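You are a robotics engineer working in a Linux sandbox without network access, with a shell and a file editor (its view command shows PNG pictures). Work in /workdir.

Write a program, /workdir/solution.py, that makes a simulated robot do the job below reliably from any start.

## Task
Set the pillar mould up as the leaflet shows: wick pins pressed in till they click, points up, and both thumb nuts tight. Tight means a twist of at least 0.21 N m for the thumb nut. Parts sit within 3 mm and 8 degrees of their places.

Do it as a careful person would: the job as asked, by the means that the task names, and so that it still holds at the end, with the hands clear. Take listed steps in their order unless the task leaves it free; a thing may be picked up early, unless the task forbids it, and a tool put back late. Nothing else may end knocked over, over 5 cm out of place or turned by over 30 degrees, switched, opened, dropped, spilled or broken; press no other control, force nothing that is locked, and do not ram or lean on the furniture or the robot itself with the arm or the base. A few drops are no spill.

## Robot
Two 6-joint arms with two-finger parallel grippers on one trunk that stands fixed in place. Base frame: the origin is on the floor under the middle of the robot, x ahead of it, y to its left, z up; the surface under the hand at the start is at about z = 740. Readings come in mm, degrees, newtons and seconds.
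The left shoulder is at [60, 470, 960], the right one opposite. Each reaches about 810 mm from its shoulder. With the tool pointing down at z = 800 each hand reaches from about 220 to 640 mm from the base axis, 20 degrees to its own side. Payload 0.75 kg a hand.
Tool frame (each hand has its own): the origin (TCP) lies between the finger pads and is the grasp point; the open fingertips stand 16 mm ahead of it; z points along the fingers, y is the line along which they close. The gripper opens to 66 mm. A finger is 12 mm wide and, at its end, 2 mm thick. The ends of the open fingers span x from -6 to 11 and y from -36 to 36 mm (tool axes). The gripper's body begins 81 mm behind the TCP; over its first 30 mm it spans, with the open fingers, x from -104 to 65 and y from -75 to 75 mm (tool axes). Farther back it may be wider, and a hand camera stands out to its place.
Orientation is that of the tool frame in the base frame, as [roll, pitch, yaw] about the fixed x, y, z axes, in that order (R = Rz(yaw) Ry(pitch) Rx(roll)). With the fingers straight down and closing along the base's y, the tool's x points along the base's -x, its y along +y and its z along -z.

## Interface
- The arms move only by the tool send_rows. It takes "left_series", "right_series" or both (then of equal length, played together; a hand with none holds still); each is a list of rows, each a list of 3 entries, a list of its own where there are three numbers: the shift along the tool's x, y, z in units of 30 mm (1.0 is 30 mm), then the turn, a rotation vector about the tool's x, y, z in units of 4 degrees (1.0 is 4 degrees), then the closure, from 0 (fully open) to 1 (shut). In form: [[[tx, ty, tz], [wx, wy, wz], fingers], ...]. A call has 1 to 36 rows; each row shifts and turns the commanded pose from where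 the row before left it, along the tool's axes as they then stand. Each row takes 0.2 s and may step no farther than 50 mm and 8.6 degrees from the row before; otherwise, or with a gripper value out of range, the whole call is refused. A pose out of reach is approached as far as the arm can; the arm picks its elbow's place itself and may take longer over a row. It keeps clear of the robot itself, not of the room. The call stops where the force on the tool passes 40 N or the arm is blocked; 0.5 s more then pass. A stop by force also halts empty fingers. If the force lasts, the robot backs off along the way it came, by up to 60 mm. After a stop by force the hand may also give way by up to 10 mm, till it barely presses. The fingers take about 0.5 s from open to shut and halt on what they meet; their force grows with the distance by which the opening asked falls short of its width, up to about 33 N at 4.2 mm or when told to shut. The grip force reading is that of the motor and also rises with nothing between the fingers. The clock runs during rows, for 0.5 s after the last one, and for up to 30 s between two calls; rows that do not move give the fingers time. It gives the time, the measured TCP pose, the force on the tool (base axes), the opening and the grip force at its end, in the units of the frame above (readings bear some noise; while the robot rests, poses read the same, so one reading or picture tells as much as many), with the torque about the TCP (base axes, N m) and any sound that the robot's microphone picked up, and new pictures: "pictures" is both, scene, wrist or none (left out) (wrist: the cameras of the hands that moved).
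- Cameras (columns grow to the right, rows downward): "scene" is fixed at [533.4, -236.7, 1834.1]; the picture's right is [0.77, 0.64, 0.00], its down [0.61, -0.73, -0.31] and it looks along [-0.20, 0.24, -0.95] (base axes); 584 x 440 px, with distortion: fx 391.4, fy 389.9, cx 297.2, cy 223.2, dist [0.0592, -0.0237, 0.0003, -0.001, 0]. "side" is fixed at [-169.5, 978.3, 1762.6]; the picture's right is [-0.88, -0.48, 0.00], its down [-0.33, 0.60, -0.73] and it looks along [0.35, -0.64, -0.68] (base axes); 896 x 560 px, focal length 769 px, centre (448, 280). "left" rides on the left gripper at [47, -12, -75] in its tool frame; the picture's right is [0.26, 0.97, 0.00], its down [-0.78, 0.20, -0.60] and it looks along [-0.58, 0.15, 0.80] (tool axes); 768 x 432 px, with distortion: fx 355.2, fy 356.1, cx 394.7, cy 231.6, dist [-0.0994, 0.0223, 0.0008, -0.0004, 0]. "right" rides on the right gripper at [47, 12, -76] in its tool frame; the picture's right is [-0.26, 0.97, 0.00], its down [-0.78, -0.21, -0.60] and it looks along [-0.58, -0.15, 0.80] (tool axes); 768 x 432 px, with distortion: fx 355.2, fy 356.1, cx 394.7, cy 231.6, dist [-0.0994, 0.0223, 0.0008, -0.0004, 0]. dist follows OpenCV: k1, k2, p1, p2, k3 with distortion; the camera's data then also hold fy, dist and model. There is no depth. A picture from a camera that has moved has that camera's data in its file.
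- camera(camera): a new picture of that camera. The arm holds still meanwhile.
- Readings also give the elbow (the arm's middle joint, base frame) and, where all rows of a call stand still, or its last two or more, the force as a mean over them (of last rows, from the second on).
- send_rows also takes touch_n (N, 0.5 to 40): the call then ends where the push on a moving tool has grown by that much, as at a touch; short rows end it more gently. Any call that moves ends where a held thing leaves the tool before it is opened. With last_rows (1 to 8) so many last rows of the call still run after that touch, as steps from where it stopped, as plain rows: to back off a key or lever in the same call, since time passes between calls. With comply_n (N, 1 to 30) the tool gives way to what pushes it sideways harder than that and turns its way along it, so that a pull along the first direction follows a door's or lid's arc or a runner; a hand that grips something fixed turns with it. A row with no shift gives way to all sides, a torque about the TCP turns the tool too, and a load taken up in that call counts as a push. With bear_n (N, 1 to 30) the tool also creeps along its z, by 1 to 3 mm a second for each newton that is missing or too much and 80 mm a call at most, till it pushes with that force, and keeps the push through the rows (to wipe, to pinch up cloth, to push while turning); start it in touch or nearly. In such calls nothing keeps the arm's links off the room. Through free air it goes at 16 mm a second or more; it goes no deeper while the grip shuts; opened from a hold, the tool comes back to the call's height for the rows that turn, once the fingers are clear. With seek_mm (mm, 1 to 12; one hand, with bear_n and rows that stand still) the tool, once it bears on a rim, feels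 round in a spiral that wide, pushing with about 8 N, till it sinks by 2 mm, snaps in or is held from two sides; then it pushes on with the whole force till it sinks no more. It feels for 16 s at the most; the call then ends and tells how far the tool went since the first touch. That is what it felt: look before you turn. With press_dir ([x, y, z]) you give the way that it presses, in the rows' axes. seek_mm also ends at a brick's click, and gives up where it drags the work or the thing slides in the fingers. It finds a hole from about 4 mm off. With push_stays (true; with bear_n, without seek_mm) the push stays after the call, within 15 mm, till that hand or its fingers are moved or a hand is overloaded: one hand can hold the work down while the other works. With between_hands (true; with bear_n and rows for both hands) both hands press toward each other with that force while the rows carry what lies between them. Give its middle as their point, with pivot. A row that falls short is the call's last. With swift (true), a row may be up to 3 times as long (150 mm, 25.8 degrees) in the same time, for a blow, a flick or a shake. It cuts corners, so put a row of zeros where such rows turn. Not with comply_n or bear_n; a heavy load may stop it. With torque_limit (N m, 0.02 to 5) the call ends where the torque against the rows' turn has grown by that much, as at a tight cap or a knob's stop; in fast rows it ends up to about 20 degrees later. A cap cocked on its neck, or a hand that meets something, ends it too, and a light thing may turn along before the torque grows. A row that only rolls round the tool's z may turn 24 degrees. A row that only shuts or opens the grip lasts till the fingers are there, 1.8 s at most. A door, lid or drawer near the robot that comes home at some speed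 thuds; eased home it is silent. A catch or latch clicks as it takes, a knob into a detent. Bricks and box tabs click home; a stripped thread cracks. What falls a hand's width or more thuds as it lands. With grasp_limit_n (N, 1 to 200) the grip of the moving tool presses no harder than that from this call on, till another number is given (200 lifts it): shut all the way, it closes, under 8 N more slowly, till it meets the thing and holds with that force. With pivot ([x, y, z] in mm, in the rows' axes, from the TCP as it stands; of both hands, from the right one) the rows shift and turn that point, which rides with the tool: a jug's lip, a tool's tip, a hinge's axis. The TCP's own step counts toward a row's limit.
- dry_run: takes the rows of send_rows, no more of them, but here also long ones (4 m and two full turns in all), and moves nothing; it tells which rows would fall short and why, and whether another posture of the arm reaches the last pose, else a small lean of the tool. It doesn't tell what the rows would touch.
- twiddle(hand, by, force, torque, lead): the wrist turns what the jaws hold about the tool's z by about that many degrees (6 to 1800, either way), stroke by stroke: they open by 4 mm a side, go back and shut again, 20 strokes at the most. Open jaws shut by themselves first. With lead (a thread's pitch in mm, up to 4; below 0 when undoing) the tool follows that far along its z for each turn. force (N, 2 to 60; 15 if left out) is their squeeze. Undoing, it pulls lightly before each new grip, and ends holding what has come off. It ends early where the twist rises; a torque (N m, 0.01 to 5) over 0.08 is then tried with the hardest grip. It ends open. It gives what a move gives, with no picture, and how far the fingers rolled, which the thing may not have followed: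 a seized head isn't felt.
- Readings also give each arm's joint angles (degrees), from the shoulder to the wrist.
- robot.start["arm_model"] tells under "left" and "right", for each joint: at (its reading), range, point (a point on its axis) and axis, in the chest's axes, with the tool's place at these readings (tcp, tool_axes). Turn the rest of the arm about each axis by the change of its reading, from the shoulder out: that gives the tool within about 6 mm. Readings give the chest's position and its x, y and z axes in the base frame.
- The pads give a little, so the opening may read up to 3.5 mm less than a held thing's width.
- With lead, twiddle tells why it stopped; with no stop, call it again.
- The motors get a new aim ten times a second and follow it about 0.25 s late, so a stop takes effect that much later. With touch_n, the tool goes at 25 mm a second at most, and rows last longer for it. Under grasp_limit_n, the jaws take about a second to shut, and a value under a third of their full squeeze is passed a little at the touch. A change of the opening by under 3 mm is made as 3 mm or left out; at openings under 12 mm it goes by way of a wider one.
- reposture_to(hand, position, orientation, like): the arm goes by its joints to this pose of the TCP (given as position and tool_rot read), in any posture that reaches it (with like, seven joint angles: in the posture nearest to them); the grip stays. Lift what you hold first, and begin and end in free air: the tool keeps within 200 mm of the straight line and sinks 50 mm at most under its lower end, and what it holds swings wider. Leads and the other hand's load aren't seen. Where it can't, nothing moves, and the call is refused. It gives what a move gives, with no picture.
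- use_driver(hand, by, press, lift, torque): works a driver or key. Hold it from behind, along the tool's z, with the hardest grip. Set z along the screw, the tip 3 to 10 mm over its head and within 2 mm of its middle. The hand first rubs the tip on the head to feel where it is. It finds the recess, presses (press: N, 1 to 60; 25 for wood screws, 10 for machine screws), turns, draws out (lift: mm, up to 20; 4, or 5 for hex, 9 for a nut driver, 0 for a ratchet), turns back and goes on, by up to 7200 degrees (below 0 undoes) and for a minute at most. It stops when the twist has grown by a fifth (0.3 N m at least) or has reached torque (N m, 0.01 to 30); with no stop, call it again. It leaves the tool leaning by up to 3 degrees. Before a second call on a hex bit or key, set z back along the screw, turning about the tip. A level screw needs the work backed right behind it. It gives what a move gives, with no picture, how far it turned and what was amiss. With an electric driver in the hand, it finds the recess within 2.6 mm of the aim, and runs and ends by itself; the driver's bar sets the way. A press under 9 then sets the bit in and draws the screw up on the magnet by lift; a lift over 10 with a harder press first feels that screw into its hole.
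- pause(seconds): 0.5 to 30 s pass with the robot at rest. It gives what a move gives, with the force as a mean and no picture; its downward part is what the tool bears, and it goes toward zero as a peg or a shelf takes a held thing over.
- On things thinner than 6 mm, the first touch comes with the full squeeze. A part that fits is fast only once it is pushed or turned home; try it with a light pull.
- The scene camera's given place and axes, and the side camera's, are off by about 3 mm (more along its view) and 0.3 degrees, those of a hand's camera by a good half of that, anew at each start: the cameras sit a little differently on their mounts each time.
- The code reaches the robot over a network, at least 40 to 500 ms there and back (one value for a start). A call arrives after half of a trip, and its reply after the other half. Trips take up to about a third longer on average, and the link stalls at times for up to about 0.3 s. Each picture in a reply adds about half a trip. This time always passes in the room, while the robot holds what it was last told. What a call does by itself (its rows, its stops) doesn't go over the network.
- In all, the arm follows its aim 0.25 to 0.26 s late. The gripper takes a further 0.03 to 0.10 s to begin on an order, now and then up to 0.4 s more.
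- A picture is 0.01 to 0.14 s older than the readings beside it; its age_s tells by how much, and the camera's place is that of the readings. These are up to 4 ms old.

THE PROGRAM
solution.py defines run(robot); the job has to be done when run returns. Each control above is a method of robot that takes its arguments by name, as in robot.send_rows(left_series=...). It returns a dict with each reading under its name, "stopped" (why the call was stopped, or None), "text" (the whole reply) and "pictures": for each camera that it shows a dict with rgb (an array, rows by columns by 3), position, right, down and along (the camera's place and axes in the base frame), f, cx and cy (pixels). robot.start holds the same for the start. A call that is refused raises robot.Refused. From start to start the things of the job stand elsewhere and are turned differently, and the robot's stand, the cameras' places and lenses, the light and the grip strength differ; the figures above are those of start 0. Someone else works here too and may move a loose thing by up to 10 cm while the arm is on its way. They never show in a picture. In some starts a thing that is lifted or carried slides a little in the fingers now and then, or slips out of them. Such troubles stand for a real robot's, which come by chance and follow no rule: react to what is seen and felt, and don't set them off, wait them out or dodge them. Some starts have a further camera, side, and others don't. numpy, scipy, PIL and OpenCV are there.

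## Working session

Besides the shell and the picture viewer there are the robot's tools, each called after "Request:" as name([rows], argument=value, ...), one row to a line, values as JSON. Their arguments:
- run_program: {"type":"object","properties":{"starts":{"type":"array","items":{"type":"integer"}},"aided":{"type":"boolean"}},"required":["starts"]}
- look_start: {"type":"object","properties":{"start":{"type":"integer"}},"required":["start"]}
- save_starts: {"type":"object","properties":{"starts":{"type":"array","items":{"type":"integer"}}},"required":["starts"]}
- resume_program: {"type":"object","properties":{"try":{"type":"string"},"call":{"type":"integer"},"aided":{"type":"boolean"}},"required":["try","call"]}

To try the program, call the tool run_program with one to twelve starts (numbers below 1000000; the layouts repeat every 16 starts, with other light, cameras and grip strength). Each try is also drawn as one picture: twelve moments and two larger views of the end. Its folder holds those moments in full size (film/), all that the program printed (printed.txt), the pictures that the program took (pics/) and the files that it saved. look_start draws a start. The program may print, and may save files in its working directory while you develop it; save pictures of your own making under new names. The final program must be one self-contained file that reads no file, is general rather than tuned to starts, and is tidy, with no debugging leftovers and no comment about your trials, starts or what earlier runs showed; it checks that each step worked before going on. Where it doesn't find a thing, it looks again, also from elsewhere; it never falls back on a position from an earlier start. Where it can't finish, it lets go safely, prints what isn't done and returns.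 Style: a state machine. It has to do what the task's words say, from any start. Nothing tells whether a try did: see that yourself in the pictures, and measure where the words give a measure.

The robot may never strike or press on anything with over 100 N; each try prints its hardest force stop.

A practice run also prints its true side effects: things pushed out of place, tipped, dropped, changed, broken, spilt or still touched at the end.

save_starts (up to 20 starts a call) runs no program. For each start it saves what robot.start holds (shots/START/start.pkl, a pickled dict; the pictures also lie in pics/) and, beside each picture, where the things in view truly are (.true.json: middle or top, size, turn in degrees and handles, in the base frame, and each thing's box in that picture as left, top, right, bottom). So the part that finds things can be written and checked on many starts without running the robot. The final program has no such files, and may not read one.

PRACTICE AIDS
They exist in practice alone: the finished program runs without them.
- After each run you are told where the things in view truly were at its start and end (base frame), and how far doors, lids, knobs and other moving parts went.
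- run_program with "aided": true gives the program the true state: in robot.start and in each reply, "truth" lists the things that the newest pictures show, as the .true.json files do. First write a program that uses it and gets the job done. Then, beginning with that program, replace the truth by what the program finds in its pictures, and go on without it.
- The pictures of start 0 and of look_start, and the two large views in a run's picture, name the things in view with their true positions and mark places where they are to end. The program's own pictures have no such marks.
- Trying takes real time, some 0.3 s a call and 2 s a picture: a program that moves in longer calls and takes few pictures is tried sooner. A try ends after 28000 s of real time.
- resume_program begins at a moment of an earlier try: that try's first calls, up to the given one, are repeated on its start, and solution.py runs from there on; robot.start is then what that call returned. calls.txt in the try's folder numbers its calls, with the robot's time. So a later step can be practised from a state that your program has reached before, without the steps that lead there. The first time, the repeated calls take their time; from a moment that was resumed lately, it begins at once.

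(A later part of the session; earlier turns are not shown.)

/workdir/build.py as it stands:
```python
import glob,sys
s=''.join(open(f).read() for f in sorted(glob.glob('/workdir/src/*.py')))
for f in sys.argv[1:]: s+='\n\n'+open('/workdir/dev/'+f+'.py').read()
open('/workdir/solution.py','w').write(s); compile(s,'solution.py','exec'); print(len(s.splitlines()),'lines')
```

```bash
cd /workdir && python3 build.py x_log && wc -l src/*.py solution.py && cat src/00_head.py src/10_models.py
```

```text
1828 lines
   165 src/00_head.py
    99 src/10_models.py
   175 src/20_vision.py
    41 src/25_held.py
   217 src/30_arm.py
   178 src/40_room.py
    90 src/45_survey.py
    30 src/50_calibrate.py
   168 src/55_plan.py
   393 src/60_skills.py
   199 src/80_job.py
  1828 solution.py
  3583 total
"""Sets up the pillar mould: wick pins, tubes, bridge bar, washers and thumb nuts.

Lengths are in mm and angles in degrees. Poses are 4 x 4 matrices; a_b maps frame b into frame a.
"""
import enum
import itertools
import re

import cv2
import numpy as np
from scipy.optimize import least_squares
from scipy.spatial import ConvexHull
from scipy.spatial.transform import Rotation


# ---------------------------------------------------------------- geometry

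X_AXIS, Y_AXIS, Z_AXIS = np.eye(3)


def rot(vector):
    return Rotation.from_rotvec(np.asarray(vector, float), degrees=True).as_matrix()


def rotvec(matrix):
    return Rotation.from_matrix(matrix).as_rotvec(degrees=True)


def rot_y(angle):
    c, s = np.cos(np.radians(angle)), np.sin(np.radians(angle))
    return np.array([[c, 0, s], [0, 1, 0], [-s, 0, c]])


def rot_z(angle):
    c, s = np.cos(np.radians(angle)), np.sin(np.radians(angle))
    return np.array([[c, -s, 0], [s, c, 0], [0, 0, 1]])


def pose(position=(0, 0, 0), rotation=None):
    out = np.eye(4)
    out[:3, 3] = position
    if rotation is not None:
        out[:3, :3] = rotation
    return out


def inv(a_b):
    return pose(-a_b[:3, :3].T @ a_b[:3, 3], a_b[:3, :3].T)


def apply(a_b, points):
    return np.asarray(points, float) @ a_b[:3, :3].T + a_b[:3, 3]


def unit(vector):
    vector = np.asarray(vector, float)
    return vector / (np.linalg.norm(vector, axis=-1, keepdims=True) + 1e-12)


def norm(vector):
    return float(np.linalg.norm(vector))


def wrap(angle, period=360.0):
    return (angle + period / 2) % period - period / 2


def bearing(vector):
    return float(np.degrees(np.arctan2(vector[1], vector[0])))


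def heading(angle):
    return np.array([np.cos(np.radians(angle)), np.sin(np.radians(angle)), 0.0])


def yaw_of(a_b):
    return bearing(a_b[:3, 0])


def twist_of(a_b):
    return np.r_[a_b[:3, 3], rotvec(a_b[:3, :3])]


def from_twist(twist):
    return pose(twist[:3], rot(twist[3:]))


def raised(a_b, height):
    return pose((0, 0, height)) @ a_b


def at_height(a_b, height):
    return raised(a_b, height - a_b[2, 3])


def levelled(a_b):
    return pose(a_b[:3, 3], rot_z(yaw_of(a_b)))


def lean_of(a_b):
    return float(np.degrees(np.arccos(np.clip(a_b[2, 2], -1, 1))))


def ring(radius, z, sides=32, phase=0.0, x=0.0, y=0.0):
    angles = np.radians(phase + np.arange(sides) * 360.0 / sides)
    return np.c_[x + radius * np.cos(angles), y + radius * np.sin(angles), np.full(sides, float(z))]


def prism(levels, **how):
    """Corners of a solid with the given (radius, height) levels."""
    return np.vstack([ring(radius, z, **how) for radius, z in levels])


def box(xs, ys, zs):
    return np.array(list(itertools.product(xs, ys, zs)), float)


class Shape:
    """A convex solid or a flat convex face.

    tint weighs the colours that are stronger inside it; its outline counts between the given heights.
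    """

    def __init__(self, corners, tint=None, heights=(-np.inf, np.inf)):
        self.corners, self.heights = np.asarray(corners, float), heights
        self.tint = None if tint is None else np.asarray(tint, np.float32)
        self.centre = self.corners.mean(0)
        self.flat = np.ptp(self.corners[:, 2]) < 1e-6
        if self.flat:
            index = np.arange(len(self.corners))
            self.edges = np.c_[index, np.roll(index, -1)]
            return
        hull = ConvexHull(self.corners)
        planes = hull.equations
        creases = [(np.delete(hull.simplices[face], k), face, other)
                   for face, others in enumerate(hull.neighbors) for k, other in enumerate(others)
                   if face < other and planes[face, :3] @ planes[other, :3] < 1 - 1e-6]
        self.edges = np.array([crease[0] for crease in creases])
        self.sides = np.array([(planes[face], planes[other]) for _, face, other in creases])
        self.planes = np.unique(planes.round(5), axis=0)

    def outline(self, eye, spacing):
        """Points of the outline as seen from eye, spacing radians apart, as (edges, fractions)."""
        edges = self.edges
        if not self.flat:
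            front = self.sides @ np.r_[eye, 1] > 0
            edges = edges[front[:, 0] != front[:, 1]]
        spans = np.linalg.norm(unit(self.corners[edges[:, 0]] - eye) - unit(self.corners[edges[:, 1]] - eye), axis=1)
        ends = np.cumsum(spans)
        marks = np.arange(spacing / 2, ends[-1] if len(ends) else 0, spacing)
        index = np.searchsorted(ends, marks)
        return edges[index], 1 - (ends[index] - marks) / spans[index]

    def hides(self, eye, points, margin):
        """Which points are seen through this solid, when it is grown by margin."""
        start = self.planes[:, :3] @ eye + self.planes[:, 3] - margin
        slope = (points - eye) @ self.planes[:, :3].T
        crossing = -start / np.where(np.abs(slope) < 1e-9, 1e-9, slope)
        enter = np.where(slope < 0, crossing, 0).max(1)
        leave = np.where(slope >= 0, crossing, 1).min(1)
        return np.maximum(enter, 0) < np.minimum(leave, 1)

    def distance(self, points):
        """How far points are outside (a lower bound), or below zero inside."""
        return (points @ self.planes[:, :3].T + self.planes[:, 3]).max(-1)


# ---------------------------------------------------------------- the things and the gripper

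TABLE = 740.0
DARK, WHITE = (-0.33, -0.33, -0.33), (0.1, 0.2, 0.7)
RED, BLUE, WOOD, YELLOW = (0.7, -0.35, -0.35), (-0.6, 0.0, 0.4), (0.8, 0.0, -1.0), (0.25, 0.25, -1.0)


def fingers(opening):
    """The two finger ends and their mounts, in the tool frame."""
    end = np.vstack([box((-1.8, 8.1), (0, 1.9), [15.7]), box((-19.9, 17.8), (5, 26.2), [-35.3])])
    mount = np.vstack([box((-20, 18), (5, 27), [-35]), box((-26, 27), (6, 33), [-47]), box((-30, 33), (6.5, 33), [-62])])
    return [Shape((corners + (0, opening / 2, 0)) * (1, side, 1), DARK) for corners in (end, mount) for side in (-1, 1)]


PLATE_TOP, SEAT_TOP, SHOULDER, POST_TOP = 18.0, 30.0, 103.5, 139.0
SEAT_X = {"square": -72.0, "round": 0.0, "hexagonal": 72.0}
POST_X = (-122.0, 122.0)
SECTION = {"square": (4, 45.0), "round": (48, 0.0), "hexagonal": (6, 30.0)}
SEAT_RADIUS = {"square": 18.9, "round": 21.9, "hexagonal": 20.9}


def section(kind, levels, x=0.0):
    """A prism with a tube's cross-section; the levels give the distance from its axis to its walls."""
    sides, phase = SECTION[kind]
    return prism([(radius / np.cos(np.pi / sides), z) for radius, z in levels], sides=sides, phase=phase, x=x)


PLATE = Shape(box((-145, 145), (-44.9, 44.9), (0, 16.8)), DARK, (16.7, 20))
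SEATS = {kind: Shape(section(kind, [(radius, 18.6), (radius, 27.2), (radius - 3, 30.4)], SEAT_X[kind]), RED)
         for kind, radius in SEAT_RADIUS.items()}
BORES = {kind: Shape(ring(2.2, 27.4, 24, x=x), (-0.7, 0, 0)) for kind, x in SEAT_X.items()}
PILLARS = [Shape(prism([(8.9, PLATE_TOP), (8.9, SHOULDER)], x=x), None, (50, 200)) for x in POST_X]
STUDS = [Shape(prism([(4, SHOULDER), (4, 137.8), (3, POST_TOP)], x=x), None, (118, 200)) for x in POST_X]


GRIPPER = [Shape(box((-104, 65), (-75, 75), (-200, -81))), Shape(box((-35, 70), (-68, 68), (-81, -60)))]


class Model:
    """A kind of thing: the solids that it fills and the outlines that it is known by.

    It looks the same after a turn by period. Seen whole, at least the share plainness of its outline shows.
    """

    def __init__(self, name, solids, marks, period=360.0, plainness=0.75):
        self.name, self.solids, self.marks, self.period, self.plainness = name, solids, marks, period, plainness
        points = np.vstack([np.linspace(a, b, int(norm(b - a) / 6) + 2)
                            for solid in solids for a, b in solid.corners[solid.edges]])
        self.cloud = points[np.unique((points / 3).round(), axis=0, return_index=True)[1]]
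        self.radius = np.linalg.norm(points, axis=1).max()
        self.height = points[:, 2].max()


class Part(Model):
    """A kind of part that goes onto the base.

    It is held at the height grip, across width, by a tool that leans by up to tilt, and comes free of its holder
    at lift. At entry above its site it meets its guide, which forgives leeway. Before that it hovers, at least by
    headway higher, and so high that the hand's camera sees past it for the length shade.
    """

    def __init__(self, name, solids, faces, period, grip, width, tilt, lift, entry, leeway, headway=18.0, shade=0.0):
        super().__init__(name, solids, solids[:1] + faces, period, 0.55)
        self.grip, self.width, self.tilt, self.lift = grip, width, tilt, lift
        self.entry, self.leeway, self.headway, self.shade = entry, leeway, headway, shade

    def hover(self, tilt):
        return self.entry + max(self.headway, self.shade / np.tan(np.radians(max(tilt, 0) + 18.5)))


BASE = Model("base", [PLATE, *SEATS.values(), *PILLARS, *STUDS], [*SEATS.values(), *BORES.values(), PLATE, *PILLARS, *STUDS])
TUBES = {kind: Part(kind + " tube", [Shape(section(kind, [(radius + 2.5, 0), (radius + 2.5, 85)]))],
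                    [Shape(section(kind, [(radius + 0.45, 85)]), DARK)], period=max(360 / SECTION[kind][0], 15),
                    grip=78, width=2 * radius + 5, tilt=0, lift=20, entry=12, leeway=3, headway=111)
         for kind, radius in SEAT_RADIUS.items()}
PIN = Part("wick pin", [Shape(prism([(2, 0), (2, 104), (0.6, 110)], sides=16))], [],
           period=15, grip=64, width=4, tilt=15, lift=38, entry=12, leeway=2, shade=35)
PIN_ENDS = [Shape(PIN.solids[0].corners, None, heights) for heights in ((-1, 40), (76, 111))]
BAR = Part("bridge bar", [Shape(box((-138, 138), (-11, 11), (0, 10)), BLUE, (9.9, 11))],
           [Shape(ring(2.75, 10, x=x)) for x in SEAT_X.values()] + [Shape(ring(4.6, 10, x=x)) for x in POST_X],
           period=180, grip=12, width=22, tilt=25, lift=25, entry=35.5, leeway=1.3, headway=24)
WASHER = Part("washer", [Shape(prism([(11.1, 0), (11.1, 4)]))], [Shape(ring(4.45, 4))],
              period=15, grip=14, width=22, tilt=40, lift=20, entry=25.5, leeway=1.3, shade=15)
NUT = Part("thumb nut", [Shape(prism([(14.85, 5), (14.85, 16)]), YELLOW), Shape(prism([(8, 0), (8, 5)], sides=12))],
           [Shape(ring(4.2, 16))], period=15, grip=16, width=29, tilt=40, lift=22, entry=14.5, leeway=1.1, shade=19)
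NUT_START, NUT_HOME = 124.5, 117.5
PIN_X = (-50.0, 0.0, 50.0)
BRICK = Shape(box((-79.8, 79.8), (-24.7, 24.7), (0, 34)), WOOD)
BLOCK = Model("pin block", [BRICK], [BRICK] + [Shape(ring(4, 34, x=x), DARK) for x in PIN_X], 180)
PLANK = Shape(box((-110, 110), (-75, 75), (0, 12)), WOOD)
PEG_X = {WASHER: (-81.0, -27.0), NUT: (27.0, 81.0)}
BOARD = Model("parts board", [PLANK] + [Shape(box((x - 8, x + 8), (15, 72), (12, 26))) for x in (-95, 95)]
              + [Shape(prism([(6, 12), (6, 22)], sides=8, x=x, y=-40)) for xs in PEG_X.values() for x in xs], [PLANK])
PAGE = Shape(np.vstack([box((-210, 210), (-99, -98), [6]), box((-210, 210), (47, 48), [265])]), WHITE)
LEAFLET = Model("leaflet", [Shape(np.vstack([box((-210, 210), (-100, 97), [0]), PAGE.corners]))], [PAGE])
STOCK = {BLOCK: [(PIN, (x, 0, 8)) for x in PIN_X],
         BOARD: [(BAR, (0, 45, 26))] + [(part, (x, -40, 22)) for part, xs in PEG_X.items() for x in xs]}
```

```bash
cd /workdir && cat src/30_arm.py src/40_room.py
```

```text
# ---------------------------------------------------------------- one arm

DOWN = np.diag([-1.0, 1.0, -1.0])
UPPER_ARM, FOREARM, HAND = np.array([59.55, 0.0, 300.0]), 300.0, 199.7
JOINT_RANGE = np.array([[-170, 170], [-95, 68], [36, 165], [-165, 165], [8, 122], [-168, 168]])
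JOINT_PLAY = np.array([0.3, 2.1, 0.8, 0.3, 0.3, 0.35])
JOINT_STIFFNESS = np.radians([130.0, 130.0, 231.0, 30.0, 70.0, 15.0])
FULL_OPENING, ARM_SPAN = 66.0, 578.0


class Trouble(Exception):
    """A step did not work."""


class Arm:
    """Drives one arm. Friction lets each joint rest anywhere in a band about its aim; the aims make up for that."""

    def __init__(self, robot, side):
        self.robot, self.side = robot, side
        self.mirror = 1 if side == "right" else -1
        self.shoulder = np.array([60.0, -470.0 * self.mirror, 960.0])
        self.offsets = np.zeros(6)
        self.sag, self.play = np.array([0, 0.5, 0, 0, 0, 0]), JOINT_PLAY.copy()
        self.closure, self.load, self.hold, self.clicked = 0.0, None, None, False
        self.read(robot.start)
        self.aim = self.joints.copy()
        self.mount = inv(self.tool) @ View(robot.start["pictures"][side]).place

    def links(self, joints):
        """The elbow, the wrist and the tool's pose."""
        turn = rot_z(self.mirror * joints[0]) @ rot_y(joints[1])
        elbow = self.shoulder + turn @ UPPER_ARM
        turn = turn @ rot_y(joints[2])
        wrist = elbow + FOREARM * turn[:, 2]
        turn = turn @ rot_z(self.mirror * joints[3]) @ rot_y(joints[4]) @ rot_z(self.mirror * joints[5])
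        return elbow, wrist, pose(wrist + HAND * turn[:, 2], turn)

    def forward(self, joints):
        return self.links(joints)[2]

    def inverse(self, tool):
        """Joint angles for a pose; the elbow comes out straight where the pose is too far."""
        wrist = tool[:3, 3] - HAND * tool[:3, 2] - self.shoulder
        upper, crank = norm(UPPER_ARM), np.arctan2(UPPER_ARM[0], UPPER_ARM[2])
        bend = np.arccos(np.clip((wrist @ wrist - upper ** 2 - FOREARM ** 2) / (2 * upper * FOREARM), -1, 1))
        lean = np.arctan2(norm(wrist[:2]), wrist[2]) - np.arctan2(FOREARM * np.sin(bend), upper + FOREARM * np.cos(bend))
        rest = (rot_z(bearing(wrist)) @ rot_y(np.degrees(lean + bend))).T @ tool[:3, :3]
        return np.array([self.mirror * bearing(wrist), np.degrees(lean - crank), np.degrees(bend + crank),
                         self.mirror * bearing(rest[:2, 2]), np.degrees(np.arccos(np.clip(rest[2, 2], -1, 1))),
                         self.mirror * bearing((-rest[2, 0], rest[2, 1]))])

    def solve(self, tool):
        return self.inverse(tool) - self.offsets

    def reaches(self, tool, margin=0.0):
        """Whether the joints get to a pose with so many degrees to spare, and the hand is then off the robot's body."""
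        joints = self.solve(tool)
        within = (joints > JOINT_RANGE[:, 0] + margin * np.array([1, 1, 2, 1, 1, 1])) & (joints < JOINT_RANGE[:, 1] - margin)
        return bool(within.all() and tool[0, 3] > 150 and norm((tool[:3, 3] - self.shoulder)[:2]) > 150)

    def jacobian(self, joints):
        """Shift (mm) and turn (degrees) of the tool for a degree of each joint."""
        here = self.forward(joints)
        moved = [self.forward(joints + 0.01 * step) for step in np.eye(6)]
        return np.array([np.r_[there[:3, 3] - here[:3, 3], rotvec(there[:3, :3] @ here[:3, :3].T)] for there in moved]).T / 0.01

    @property
    def tool(self):
        return self.forward(self.joints + self.offsets)

    @property
    def cargo(self):
        return self.load and (self.load.model, self.hold)

    def bulk(self):
        """The corners of the fingers, the gripper with its camera, and the links."""
        joints, cube = [self.shoulder - 100 * Z_AXIS, *self.links(self.joints)[:2]], box(*[(-50, 50)] * 3)
        return ([apply(self.tool, solid.corners) for solid in fingers(self.opening) + GRIPPER]
                + [apply(self.tool @ self.mount, cube)] + [np.vstack([a + cube, b + cube]) for a, b in zip(joints, joints[1:])])

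    def read(self, reply):
        turn = Rotation.from_euler("xyz", reply[self.side + "_tool_rot"], degrees=True).as_matrix()
        self.joints = self.inverse(pose(reply[self.side + "_position"], turn))
        self.opening = reply[self.side + "_gripper_width"]
        self.twist = -turn[:, 2] @ reply[self.side + "_wrist_torque"]

    def send_rows(self, rows, **options):
        """Tells whether all rows were run."""
        for first in range(0, len(rows), 36):
            reply = self.robot.send_rows(**{self.side + "_series": rows[first:first + 36]}, **options)
            self.read(reply)
            self.clicked |= bool(re.search("heard.*(snap|click)", reply["text"]))
            stopped = reply["stopped"] or "out of reach" in reply["text"]
            if stopped:
                self.aim = self.joints.copy()
            if self.load and not self.holds(self.load.model.width):
                raise Trouble("the %s slipped out" % self.load.model.name)
            if stopped:
                return False
        return True

    def holds(self, width):
        return -min(0.7 * width, 4.5) < self.opening - width < 2.5

    def send(self, aims):
        """Runs through joint aims, a row or more for each."""
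        rows, last = [], self.forward(self.aim)
        for aim in aims:
            goal = self.forward(aim)
            twist = twist_of(inv(last) @ goal)
            count = int(max(norm(twist[:3]) / 48, norm(twist[3:]) / 8.4)) + 1
            for step in range(count):
                shift = rot(-twist[3:] * step / count) @ twist[:3] / count
                rows.append([(shift / 30).tolist(), (twist[3:] / count / 4).tolist(), self.closure])
            last = goal
        self.aim = np.array(aims[-1])
        if not self.send_rows(rows):
            raise Trouble("the %s arm was stopped" % self.side)

    def roll(self, angle, step, **options):
        """Turns the last joint alone, clockwise as seen along the fingers."""
        count = int(abs(angle) / step) + 1
        self.aim[5] += self.mirror * angle
        return self.send_rows([[[0, 0, 0], [0, 0, turn / 4], self.closure] for turn in [float(angle) / count] * count + [0]], **options)

    def follow(self, path, learn=True):
        """Moves the joints along a path, taking up each joint's play before it has to turn."""
        start = last = self.joints
        lean = np.clip(2 * (self.aim + self.sag - self.joints) / self.play, -0.6, 0.6)
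        aims = []
        for joints in path:
            lean, before = np.where(np.abs(joints - last) > 0.01, np.sign(joints - last), lean), lean
            if not aims and (np.abs(lean - before) * self.play).max() > 1:
                aims.append(last - self.sag + 0.4 * lean * self.play)
            aims.append(joints - self.sag + 0.5 * lean * self.play)
            last = joints
        self.send(aims + aims[-1:])
        if learn:
            miss = (self.joints - last) * (np.abs(lean) == 1)
            if np.abs(last - start).max() > 4:
                self.sag += miss
            else:
                self.sag += 0.5 * miss
                self.play = np.clip(self.play - 0.2 * lean * miss, 0.6 * JOINT_PLAY, 1.7 * JOINT_PLAY)

    def nudge(self, goal, point=(0, 0, 0), slack=(0.3, 0.3, 1.0, 0.6, 0.6, 0.4)):
        """A small correction of the tool's point, by those joints that are worth the risk of moving them."""
        tool, slopes = self.tool, self.jacobian(self.joints + self.offsets)
        slopes[:3] += np.cross(np.radians(slopes[3:].T), tool[:3, :3] @ point).T
        slopes /= np.array(slack)[:, None]
        error = np.r_[apply(goal, point) - apply(tool, point), rotvec(goal[:3, :3] @ tool[:3, :3].T)] / slack
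        lean = self.aim + self.sag - self.joints
        options = []
        for used in itertools.product((0, 1), repeat=6):
            step = np.linalg.lstsq(slopes * used, error, rcond=None)[0] * used
            doubt = np.where(step * lean < 0, 0.05 + 0.06 * self.play, 0.04) * used
            options.append((norm(error - slopes @ step) ** 2 + norm(slopes * doubt) ** 2, step))
        self.follow([self.joints + min(options[1:], key=lambda option: option[0])[1]])

    def glide(self, goal, step=15.0, learn=True):
        """Moves the tool along a straight line."""
        start = self.tool
        twist = twist_of(inv(start) @ goal)
        count = int(max(norm(twist[:3]) / step, norm(twist[3:]) / 6)) + 1
        self.follow([self.solve(start @ from_twist(twist * (k + 1) / count)) for k in range(count)], learn)

    def settle(self, goal, point=(0, 0, 0), across=0.6, along=1.5, tries=8):
        """Nudges the tool's point to within so many mm of its goal, sideways and in height."""
        for _ in range(tries):
            miss = apply(goal, point) - apply(self.tool, point)
            if norm(miss[:2]) < across and abs(miss[2]) < along and norm(twist_of(inv(goal) @ self.tool)[3:]) < 1:
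                return True
            self.nudge(goal, point, (across / 2, across / 2, along / 2, 0.5, 0.5, 0.4))
        return False

    def swung(self, tool, point, height):
        """The pose that the tool gets when the shoulder alone brings its point to this height."""
        joints = self.inverse(tool)
        for _ in range(3):
            spot = apply(self.forward(joints), point)
            joints[1] += np.degrees((spot[2] - height) / norm((spot - self.shoulder)[:2]))
        return self.forward(joints)

    def line_up(self, goal, point, floor, across, turn):
        """Nudges the tool's point, above floor, till a swing of the shoulder alone takes it to goal."""
        for _ in range(10):
            above = self.swung(goal, point, max(apply(self.tool, point)[2], floor))
            lean, twist = np.split(np.abs(twist_of(inv(above) @ self.tool)[3:]), [2])
            if norm(apply(above, point) - apply(self.tool, point)) < across and norm(lean) < 0.8 and twist < turn:
                break
            self.nudge(above, point, (across / 2, across / 2, 1, 0.5, 0.5, turn / 2))

    def swing(self, point, *heights):
        """Lowers the tool's point by the shoulder alone, which adds no side play. Tells the height that it got to."""
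        self.follow([self.solve(self.swung(self.tool, point, height)) for height in heights], False)
        return apply(self.tool, point)[2]

    def press(self, goal, force):
        """Pushes down on what the tool rests on, and keeps the tool over goal."""
        joints = self.solve(at_height(goal, self.tool[2, 3]))
        slopes = self.jacobian(joints)
        torque = -force * np.degrees(slopes[2]) / 1000
        lean = np.clip(np.linalg.solve(slopes, [0, 0, -20, 0, 0, 0]), -1, 1) * (force > 0)
        aim = joints - self.sag + 0.5 * lean * self.play + torque / JOINT_STIFFNESS
        self.send([(self.aim + aim) / 2, aim, aim])

    def grip(self, opening):
        self.closure, self.load = float(np.clip(1 - opening / FULL_OPENING, 0, 1)), None
        self.send([self.aim] * 2)

    def look(self):
        """A picture of the hand's camera, with the camera's corrected place."""
        view = View(self.robot.camera(camera=self.side)["pictures"][self.side], self.bulk()[:4])
        view.place = self.tool @ self.mount
        return view


# ---------------------------------------------------------------- the things on the table, and ways between them

class Thing:
    """A thing that stands on the table or rides on a carrier. It has no seat as long as its place is not known."""

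    def __init__(self, model, seat=None, carrier=None):
        self.model = model
        self.put(seat, carrier)

    def put(self, seat, carrier=None):
        self.seat, self.carrier = seat, carrier
        self.foot = TABLE + (seat[2, 3] if carrier else 0)

    @property
    def known(self):
        return (self.carrier or self).seat is not None

    @property
    def place(self):
        return self.carrier.place @ self.seat if self.carrier else self.seat

    @place.setter
    def place(self, place):
        self.seat = inv(self.carrier.place) @ place if self.carrier else place

    @property
    def position(self):
        return self.place[:3, 3]


def gap(a_b, solids_a, cloud_b, solids_b):
    """Distance between two groups of solids, with b's edges given as points."""
    cloud, corners = apply(a_b, cloud_b), apply(inv(a_b), np.vstack([solid.corners for solid in solids_a]))
    return min([solid.distance(cloud).min() for solid in solids_a] + [solid.distance(corners).min() for solid in solids_b])


def pointing(yaw, tilt=0.0):
    """Tool axes: the fingers point down, and by tilt towards the heading yaw, away from the camera's side."""
    return rot_z(yaw) @ rot_y(-tilt) @ DOWN


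class Room:
    """What is known about the things, and moves of an arm that keep clear of them."""

    def __init__(self):
        self.inventory = [Thing(model) for model in (LEAFLET, BASE, BOARD, BLOCK, *TUBES.values())]
        self.leaflet, self.base, self.board, self.block = self.inventory[:4]
        self.inventory += [Thing(part, pose(at), holder) for holder in (self.board, self.block) for part, at in STOCK[holder.model]]
        self.bar, self.bounds = next(thing for thing in self.inventory if thing.model is BAR), None

    @property
    def things(self):
        return [thing for thing in self.inventory if thing.known]

    def of(self, *models):
        return [thing for thing in self.things if thing.model in models]

    def spare(self, part):
        return [thing for thing in self.of(part) if thing.carrier is not self.base]

    def clearance(self, arm, tool, jaws, ignore=(), load=None):
        """Distance of the forearm, the gripper and a load (model, pose in the tool) from everything else."""
        elbow, wrist, _ = arm.links(arm.inverse(tool))
        forearm = np.linspace(elbow, wrist, 5)
        groups = [(tool, jaws + GRIPPER, 260.0)]
        if load:
            groups.append((tool @ load[1], load[0].solids, load[0].radius + 30))
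        least = 100.0
        for place, solids, radius in groups:
            least = min(least, *(apply(place, solid.corners)[:, 2].min() - TABLE for solid in solids))
            for thing in self.things:
                if thing not in ignore and norm(thing.position - place[:3, 3]) < radius + thing.model.radius:
                    least = min(least, gap(inv(place) @ thing.place, solids, thing.model.cloud, thing.model.solids))
                    if thing.model is LEAFLET:
                        least = min(least, thing.model.solids[0].distance(apply(inv(thing.place), forearm)).min() - 45)
        return least

    def routes(self, arm, goal):
        """Ever wider ways to goal, as lists of joint angles."""
        def above(tool, height, back):
            inward = unit((arm.shoulder - tool[:3, 3]) * (1, 1, 0))
            tool = pose(inward * back) @ raised(tool, max(height - tool[2, 3], 0))
            for _ in range(20):
                if arm.solve(tool)[2] < JOINT_RANGE[2, 0]:
                    tool = pose(inward * 8) @ tool
            return arm.solve(tool)

        low = min(arm.tool[2, 3], goal[2, 3])
        if norm(goal[:2, 3] - arm.tool[:2, 3]) < 30:
            yield [arm.joints, arm.solve(goal)]
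        else:
            low = max(low, TABLE + POST_TOP + 15 + max(16, arm.load.model.grip if arm.load else 0))
        for back, height in itertools.product((0, 70, 140), np.arange(low, max(1100, low + 50), 40)):
            yield [arm.joints, above(arm.tool, height, back), above(goal, height, back), arm.solve(goal)]

    def travel(self, arm, goal, margin=18.0):
        jaws, ends = fingers(arm.opening), np.array([arm.tool[:3, 3], goal[:3, 3]])
        best, best_path = margin / 3, None
        for route in self.routes(arm, goal):
            path = np.vstack([np.linspace(a, b, int(np.abs((b - a) / (1.5, 1.5, 2, 3, 3, 3.5)).max()) + 2)[1:]
                              for a, b in zip(route, route[1:])])
            least = margin
            for joints in path[np.argsort(np.arange(len(path)) % 5, kind="stable")]:
                tool = arm.forward(joints + arm.offsets)
                allowance = max(0.0, margin - 0.3 * np.linalg.norm(ends - tool[:3, 3], axis=1).min())
                least = min(least, self.clearance(arm, tool, jaws, [arm.load], arm.cargo) + allowance)
                if least <= best:
                    break
            if least > best:
                best, best_path = least, path
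            if best >= margin:
                break
        if best_path is None:
            raise Trouble("no clear way for the %s arm" % arm.side)
        for _, leg in itertools.groupby(best_path[::-1][::2][::-1], lambda joints: norm(arm.forward(joints)[:3, 3] - ends[1]) < 55):
            arm.follow(list(leg))

    def covers(self, view, arm, target):
        """Every solid that may hide the target in this view, with its pose in the camera's frame."""
        cam_room = inv(view.place)
        found = [(inv(arm.mount), solid) for solid in fingers(arm.opening)] if arm else []
        for thing in self.things:
            place = inv(arm.mount) @ arm.hold if arm and thing is arm.load else cam_room @ thing.place
            found += [(None if thing is target else place, solid) for solid in thing.model.solids]
        return found

    def sight(self, view, arm, thing, radius=10.0, turns=(0,), pivot=np.eye(4), share=0.6):
        """Finds a standing thing near its known place, and notes where it is. Tells how well it fits, or 0."""
        if thing.model is PIN:
            return self.sight_pin(view, arm, thing)
        if thing is self.base is self.bar.carrier:
            return self.sight_by_bar(view, arm, radius, turns, inv(self.bar.seat) @ pivot)
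        cam_room, known, marks = inv(view.place), thing.place, thing.model.marks
        prior = cam_room @ at_height(levelled(known), thing.foot)
        start = sweep(view, prior, marks, self.covers(view, arm, thing), radius, turns, 2.0 if radius < 15 else 3.0, pivot)
        thing.place = view.place @ start
        fit = fit_outline(view, start, marks, self.covers(view, arm, thing), start, (6, 6, 1.5, 0.3, 0.3, 4), (7, 4, 2.5, 2.5))
        thing.place = view.place @ fit.pose if fit.good(share) else known
        return fit.share * fit.good(share)

    def refine(self, view, arm, thing, marks, slack):
        """Corrects a thing's place by a little, if enough of the marks shows."""
        start = inv(view.place) @ thing.place
        fit = fit_outline(view, start, marks, self.covers(view, arm, thing), start, slack, (5, 2.5, 2.5))
        if fit.good(0.6, 12):
            thing.place = view.place @ fit.pose

    def sight_by_bar(self, view, arm, radius, turns, pivot):
        """Finds the base by the bar, which hides most of it, and then more closely by its studs."""
        seat = self.bar.seat
        for how in ((radius, turns, pivot, 0.45), (3,)):
            share = self.sight(view, arm, self.bar, *how)
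            self.base.place, self.bar.seat = self.bar.place @ inv(seat), seat
        self.refine(view, arm, self.base, STUDS, (0.7, 0.7, 0.2, 0.02, 0.02, 0.1))
        return share

    def sight_pin(self, view, arm, pin):
        """Finds a pin that leans in its hole in the block."""
        covers, prior = self.covers(view, arm, pin), inv(view.place) @ pin.place
        start = sweep(view, prior, PIN.marks, covers, 4, pixels=2.0)
        fit = fit_outline(view, start, PIN.marks, covers, prior, (1.5, 1.5, 1, 2, 2, 0.01), (9, 6, 4, 2.5), pose((0, 0, 26)))
        if fit.good():
            pin.place = view.place @ fit.pose
        return fit.good()

    def identify(self, view, arm, things, place):
        """Notes which of the things, if any, stands at about this place."""
        results = []
        for thing in things:
            before, turns = thing.seat, range(-12, 13, 3) if thing.model.period >= 180 else np.arange(0, thing.model.period, 7.5)
            thing.put(place)
            results.append((self.sight(view, arm, thing, 24, turns, share=thing.model.plainness), thing.place, thing))
            thing.put(before)
        share, place, thing = max(results, key=lambda result: result[0])
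        if share:
            thing.put(place)
```

```bash
cd /workdir && cat src/55_plan.py src/80_job.py
```

```text
# ---------------------------------------------------------------- where the base has to stand

TRAIL = 250.0
FOOTPRINT = np.vstack([box(np.linspace(-145, 145, 11), (-45, 45), [0]), box((-145, 145), (-15, 15), [0])])[:, :2]


class Site:
    """A place on the base that takes a part or, with no part given, where a nut is to be tightened."""

    def __init__(self, part, x, z):
        self.part, self.seat, self.done = part, pose((x, 0, z)), False


def leaflet_steps():
    return [[Site(PIN, x, PLATE_TOP) for x in SEAT_X.values()],
            [Site(TUBES[kind], x, PLATE_TOP) for kind, x in SEAT_X.items()],
            [Site(BAR, 0, SHOULDER)],
            [Site(WASHER, x, SHOULDER + BAR.height) for x in POST_X],
            [Site(NUT, x, NUT_START) for x in POST_X],
            [Site(None, x, NUT_START) for x in POST_X]]


def spots(stands, points):
    """Where points (x, y) of the base lie, for each of its stands (x, y, yaw)."""
    turned = np.exp(1j * np.radians(stands[:, 2:])) * (np.asarray(points) @ (1, 1j))
    return stands[:, None, :2] + np.stack([turned.real, turned.imag], -1)


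def stand_of(base):
    return np.array([[*base.position[:2], yaw_of(base.place)]])


def stand_pose(stand):
    return pose((stand[0], stand[1], TABLE), rot_z(stand[2]))


def within_reach(arm, points, height, tilt=0.0, askew=0.0, spare=0.0):
    """Which points (x, y) the tool gets to, when it leans by tilt along a line askew to the arm."""
    distance, back = np.linalg.norm(points - arm.shoulder[:2], axis=-1), HAND * np.sin(np.radians(tilt))
    rise = height + HAND * np.cos(np.radians(tilt)) - arm.shoulder[2]
    return distance ** 2 + back ** 2 - 2 * distance * back * np.abs(np.cos(np.radians(askew))) + rise ** 2 < (ARM_SPAN - spare) ** 2


class FloorMap:
    """Distance from the given things and from the bounds of the room's things, for points of the table."""

    def __init__(self, room, things):
        self.space = np.minimum(MAP_POINTS[..., :2] - room.bounds[0], room.bounds[1] - MAP_POINTS[..., :2]).min(2) + 10
        for thing in things:
            outline = Shape(np.vstack([thing.model.solids[0].corners * (1, 1, 0) + (0, 0, z) for z in (-500, 500)]))
            self.space = np.minimum(self.space, outline.distance(apply(inv(levelled(thing.place)), MAP_POINTS)))

    def __call__(self, points):
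        index = np.clip(((points - MAP_CORNER) / MAP_CELL + 0.5).astype(int), 0, np.array(MAP_SIZE) - 1)
        return self.space[index[..., 0], index[..., 1]]


def beside_base(stands, points):
    """Distance from the base's plate, of a point for each stand or of many points for one stand."""
    local = ((points[..., :2] - stands[:, :2]) @ (1, 1j)) * np.exp(-1j * np.radians(stands[:, 2]))
    return np.hypot(np.maximum(np.abs(local.real) - 145, 0), np.maximum(np.abs(local.imag) - 45, 0))


def pulled(stands, post, direction, length):
    """Stands after a straight pull at a post, in a direction from its outward axis. The base trails behind."""
    outward = stands[:, 2] + 90 - 90 * np.sign(post)
    rest = 2 * np.degrees(np.arctan(np.tan(np.radians(direction) / 2) * np.exp(-length / TRAIL)))
    first, along, last = (np.exp(1j * np.radians(outward + angle)) for angle in (0, direction, direction - rest))
    shift = np.abs(post) * (first - last) + length * along
    return stands + np.c_[shift.real, shift.imag, np.broadcast_to(direction - rest, len(stands))]


class StandPlanner:
    """Searches for pulls at the posts that bring the open sites into reach of the arms that serve them."""

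    def __init__(self, room, arms, steps):
        self.room, self.arms, self.steps = room, arms, steps
        self.start = stand_of(room.base)
        self.floor = FloorMap(room, room.of(BLOCK, BOARD, LEAFLET))
        self.loose = [thing for thing in room.things if isinstance(thing.model, Part) and not thing.carrier]

    def ease(self, stands, site, spare=0.0):
        """How well a site can be served at each stand: 0 if not at all, 1 with an upright tool."""
        part = site.part or NUT
        points = spots(stands, [site.seat[:2, 3]])[:, 0]
        height = TABLE + site.seat[2, 3] + part.grip
        sources = np.array([thing.position[:2] for thing in self.room.spare(part)]).reshape(-1, 2)
        ease = np.zeros(len(stands))
        for arm in self.arms:
            handy = not site.part or np.all((sources[:, 1] * arm.mirror < 0) | within_reach(arm, sources, TABLE + 120))
            away = points - arm.shoulder[:2]
            askew = np.degrees(np.arctan2(away[:, 1], away[:, 0])) - stands[:, 2] if part is BAR else 0
            for tilt in np.arange(0, part.tilt + 1 if site.part else 1, 5):
                worth = (1 - tilt / 100) * (1 if handy else 0 if part is PIN else 0.4)
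                ease = np.maximum(ease, worth * within_reach(arm, points, height + part.hover(tilt), tilt, askew, spare))
        return ease

    def worth(self, stands, spare):
        total, open_way = np.zeros(len(stands)), np.ones(len(stands), bool)
        for step in self.steps:
            eases = np.array([self.ease(stands, site, spare) for site in step])
            total += open_way * eases.sum(0)
            open_way &= eases.all(0)
        return total

    def headroom(self, stands, post):
        """Distance of a post from the leaflet, at the height of the gripper's body."""
        points = np.c_[spots(stands, [(post, 0)])[:, 0], np.full(len(stands), TABLE + 170)]
        return LEAFLET.solids[0].distance(apply(inv(self.room.leaflet.place), points))

    def graspable(self, stands, post):
        points = spots(stands, [(post, 0)])[:, 0]
        return np.array([within_reach(arm, points, TABLE + POST_TOP + 35, 35) for arm in self.arms]).T & (self.headroom(stands, post) > 70)[:, None]

    def grazed(self, stands):
        """A bit for each loose thing that is in the base's way."""
        bits = np.zeros(len(stands), int)
        for number, thing in enumerate(self.loose):
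            needed = min(0.6 * thing.model.width + 18, beside_base(self.start, thing.position)[0] - 3)
            bits |= (beside_base(stands, thing.position) < needed) << number
        return bits

    def spread(self, stands, grazed):
        """Every stand after one more pull, as rows of x, y, yaw, grazed things, parent, post, direction, length."""
        margin, found = min(15, self.floor(spots(self.start, FOOTPRINT)).min() - 4), [np.zeros((0, 8))]
        for post in POST_X:
            parents, directions = (grid.ravel() for grid in np.meshgrid(np.arange(len(stands)), np.arange(-120, 121, 15)))
            hands, bits = self.graspable(stands, post)[parents], grazed[parents]
            for length in range(15, 250, 15):
                alive = hands.any(1)
                parents, directions, hands, bits = parents[alive], directions[alive], hands[alive], bits[alive]
                after = pulled(stands[parents], post, directions, length)
                hands &= self.graspable(after, post) & (self.floor(spots(after, FOOTPRINT)).min(1) > margin)[:, None]
                bits |= self.grazed(after)
                found.append(np.c_[after, bits, parents, np.full(len(bits), post), directions, np.full(len(bits), length)][hands.any(1)])
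        return np.vstack(found)

    def search(self, depth=4, beam=2500):
        """The best pulls (post, direction, length), and the loose things that stand in their way."""
        stands, grazed, costs, plans = self.start, np.zeros(1, int), np.zeros(1), [[]]
        best, limit = (self.worth(stands, 0)[0], [], 0), sum(len(step) for step in self.steps)
        tolls = np.array([0.5 * bin(bits).count("1") for bits in range(1 << len(self.loose))])
        for _ in range(depth):
            rows = self.spread(stands, grazed) if limit - costs.min() - 0.3 > best[0] else []
            if not len(rows):
                break
            cost = costs[rows[:, 4].astype(int)] + 0.3 + rows[:, 7] / 2000 + 0.1 * (rows[:, 6] / 120) ** 4
            cost += 0.1 * np.clip(1 - self.floor(spots(rows[:, :3], FOOTPRINT)).min(1) / 35, 0, 1)
            burden = cost + tolls[rows[:, 3].astype(int)]
            score = (self.worth(rows[:, :3], 4) + self.worth(rows[:, :3], 14)) / 2 - burden
            order = np.argsort(-score)
            cells = np.c_[rows[order, :2] // 15, rows[order, 2] % 360 // 8] @ (1, 200, 40000)
            keep = order[np.sort(np.unique(cells, return_index=True)[1])]
            keep = np.r_[keep[:beam // 2], keep[beam // 2::2 * len(keep) // beam + 1]]
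            plans = [plans[int(row[4])] + [tuple(row[5:])] for row in rows[keep]]
            stands, grazed, costs = rows[keep, :3], rows[keep, 3].astype(int), cost[keep]
            if score[keep[0]] > best[0]:
                best = (score[keep[0]], plans[0], grazed[0])
        return best[1], [thing for number, thing in enumerate(self.loose) if best[2] >> number & 1]

    def track(self, pulls):
        """The stands that the base passes through."""
        stands = self.start
        for post, direction, length in pulls:
            stands = np.vstack([stands] + [pulled(stands[-1:], post, direction, part) for part in np.linspace(0, length, 12)[1:]])
        return stands


# ---------------------------------------------------------------- the job

MOST_TROUBLES = 8


class State(enum.Enum):
    SURVEY, CALIBRATE, SEARCH, CHOOSE, PULL, PICK, FIT, SET_DOWN, TIGHTEN, RECOVER, GIVE_UP, FINISH, DONE = range(13)


class Job:
    """The state machine. Each state is a method of the same name that returns the next state."""

    def __init__(self, robot):
        self.robot, self.hands, self.steps = robot, Hands(robot), leaflet_steps()
        self.room, self.base = self.hands.room, self.hands.room.base
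        self.site = self.move = self.spot = self.next_pull = None
        self.choices_left, self.troubles, self.calibrated = 60, 0, False

    def run(self):
        state = State.SURVEY
        while state is not State.DONE:
            try:
                state = getattr(self, state.name.lower())()
            except (Trouble, self.robot.Refused) as trouble:
                print("%s: %s" % (state.name.lower(), trouble))
                self.troubles += 1
                after = {State.GIVE_UP: State.FINISH, State.FINISH: State.DONE}
                state = after.get(state, State.RECOVER if self.troubles < MOST_TROUBLES else State.GIVE_UP)

    def overview(self):
        """The arms stand elsewhere after each trouble, so that they do not hide a thing twice."""
        return self.hands.overview((0, 40, 80)[self.troubles % 3])

    def survey(self):
        view, large = self.overview(), (self.room.leaflet, self.base, self.room.board, self.room.block)
        for thing in large:
            thing.put(None)
        for thing in large:
            places = leaflet_candidates(view) if thing.model is LEAFLET else Chart([view], self.room.things).candidates(thing.model, 0.45)
            if not places:
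                raise Trouble("the %s was not found" % thing.model.name)
            thing.put(places[0])
        return State.CALIBRATE

    def calibrate(self):
        for arm in self.hands.arms:
            if not self.hands.calibrate(arm, self.base):
                raise Trouble("the %s camera did not find the base" % arm.side)
        self.calibrated = True
        for holder in (self.room.board, self.room.block):
            self.look_again(holder)
        return State.SEARCH

    def look_again(self, thing):
        if not self.hands.inspect(thing, self.hands.nearest_arms(thing.position)[0], radius=28, turns=range(-15, 16, 3)):
            thing.put(None)

    def search(self):
        if not all(thing.known for thing in self.room.inventory):
            view = self.overview()
            for thing in self.room.inventory:
                self.hands.search(thing)
            if self.room.bounds is None:
                self.room.bounds = table_bounds(view, self.room.things)
        self.hands.views.clear()
        return State.CHOOSE

    def open_steps(self):
        """The open sites of the steps that are done at one stand of the base."""
        steps = [[site for site in step if not site.done] for step in self.steps]
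        return list(filter(None, steps[:2])) or list(filter(None, steps[2:]))

    def choose(self):
        steps = self.open_steps()
        self.choices_left -= 1
        if not steps or self.choices_left < 0:
            return State.GIVE_UP if steps else State.FINISH
        if self.move and self.move.arm.load:
            return State.FIT if self.site else self.put_aside()
        self.move, planner = None, StandPlanner(self.room, self.hands.arms, steps)
        pulls, in_the_way = planner.search()
        track = planner.track(pulls)
        if in_the_way:
            return self.relay(in_the_way, track)
        if pulls:
            self.next_pull = pulls[0]
            return State.PULL
        sites = [site for site in steps[0] if planner.ease(track, site)[0]] or steps[0]
        if not sites[0].part:
            self.site = sites[0]
            return State.TIGHTEN
        for tilt, self.site in itertools.product(TILTS, sites):
            part, goal = self.site.part, self.base.place @ self.site.seat
            for thing, arm in itertools.product(self.room.spare(part), self.hands.arms):
                for self.move in self.hands.takes(arm, thing, [tilt] * (tilt <= part.tilt + 15)):
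                    if self.hands.can_land(self.move, goal, part.hover(tilt)):
                        return State.PICK
        return self.relay([thing for site in sites for thing in self.room.spare(site.part) if thing.model is not PIN], track)

    def find_spot(self, thing, moves, track):
        """Chooses a move and a spot for setting the thing down: off the base's track, and handy for the arm that is to fit it."""
        part = thing.model
        site = next(site for step in self.steps for site in step if site.part is part and not site.done)
        fitter = self.hands.nearest_arms(spots(track[-1:], [site.seat[:2, 3]])[0, 0])[0]
        floor = FloorMap(self.room, [other for other in self.room.things if not other.carrier and other is not thing])
        stands = box(np.arange(200, 700, 20), np.arange(-600, 601, 20), np.arange(0, part.period, 15 if part is not BAR else 30))
        outline = spots(stands, part.cloud[::len(part.cloud) // 24, :2])
        space = np.min([floor(outline).min(1)] + [beside_base(stand[None], outline).min(1) for stand in track], axis=0)
        score = np.minimum(space, 60) - np.linalg.norm(stands[:, :2] - thing.position[:2], axis=1) / 15
        usable = (space > 18) & within_reach(fitter, stands[:, :2], TABLE + 130, spare=15)
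        for stand, move in itertools.product(stands[usable][np.argsort(-score[usable])][:300], moves):
            spot = stand_pose(stand)
            if self.hands.can_land(move, spot, 35) and any(self.hands.takes(fitter, thing, [0], spot)):
                self.site, self.move, self.spot = None, move, spot
                return True
        return False

    def relay(self, things, track):
        for thing in things:
            moves = [move for arm in self.hands.nearest_arms(thing.position)
                     for move in itertools.islice(self.hands.takes(arm, thing, (0, 10, 20, 30, 40, 50, 60, 65, 70)), 4)]
            if self.find_spot(thing, moves, track):
                return State.PICK
        raise Trouble("no way to go on was found")

    def put_aside(self):
        """Plans to set the load down, so that it can be taken afresh. A pin goes back into its hole."""
        arm, thing = self.move.arm, self.move.thing
        if thing.model is PIN:
            self.site, self.spot = None, levelled(thing.place)
        elif not self.find_spot(thing, [Move(arm, thing, None, inv(arm.hold))], stand_of(self.base)):
            raise Trouble("there is no room for the %s" % thing.model.name)
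        return State.SET_DOWN

    def pull(self):
        post, direction, length = self.next_pull
        if not any(self.hands.pull(self.base, post, direction, length * share) for share in (1, 0.7, 0.4)):
            raise Trouble("the base's post is out of reach")
        return State.CHOOSE

    def pick(self):
        self.hands.pick(self.move)
        return State.FIT if self.site else State.SET_DOWN

    def fit(self):
        if not self.hands.fit(self.move.arm, self.base, self.site.seat):
            return self.put_aside()
        self.site.done = True
        return State.CHOOSE

    def set_down(self):
        self.hands.set_down(self.move.arm, self.spot)
        return State.CHOOSE

    def tighten(self):
        nut = min((nut for nut in self.room.of(NUT) if nut.carrier is self.base), key=lambda nut: norm(nut.seat[:3, 3] - self.site.seat[:3, 3]))
        arms = [arm for arm in self.hands.nearest_arms(nut.position) if len(self.hands.free_roll(arm, nut)) > 8]
        if not arms:
            raise Trouble("no hand can turn the thumb nut")
        self.hands.tighten(arms[0], nut)
        self.site.done = True
        return State.CHOOSE

    def recover(self):
        """Lifts the hands clear, and looks again for the things that the step was about."""
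        self.hands.views.clear()
        if not self.calibrated:
            return State.SURVEY
        for arm in self.hands.arms:
            if arm.load and not arm.holds(arm.load.model.width):
                arm.load = None
                return State.FINISH
            self.hands.back_off(arm)
        sought = [self.move.thing.carrier or self.move.thing] if self.move and not self.move.arm.load else [self.base]
        for thing in sought:
            if thing.known:
                self.look_again(thing)
        return State.SEARCH

    def give_up(self):
        """Puts a part that is still in a hand back where it was taken from."""
        for arm in self.hands.arms:
            self.hands.back_off(arm)
            if arm.load:
                self.hands.set_down(arm, arm.load.place)
        return State.FINISH

    def finish(self):
        left = [site.part.name if site.part else "tightening" for step in self.steps for site in step if not site.done]
        print("Not done: " + ", ".join(left) if left else "The mould is set up.")
        for arm in self.hands.arms:
            self.hands.park(arm)
        return State.DONE


def run(robot):
    Job(robot).run()
```

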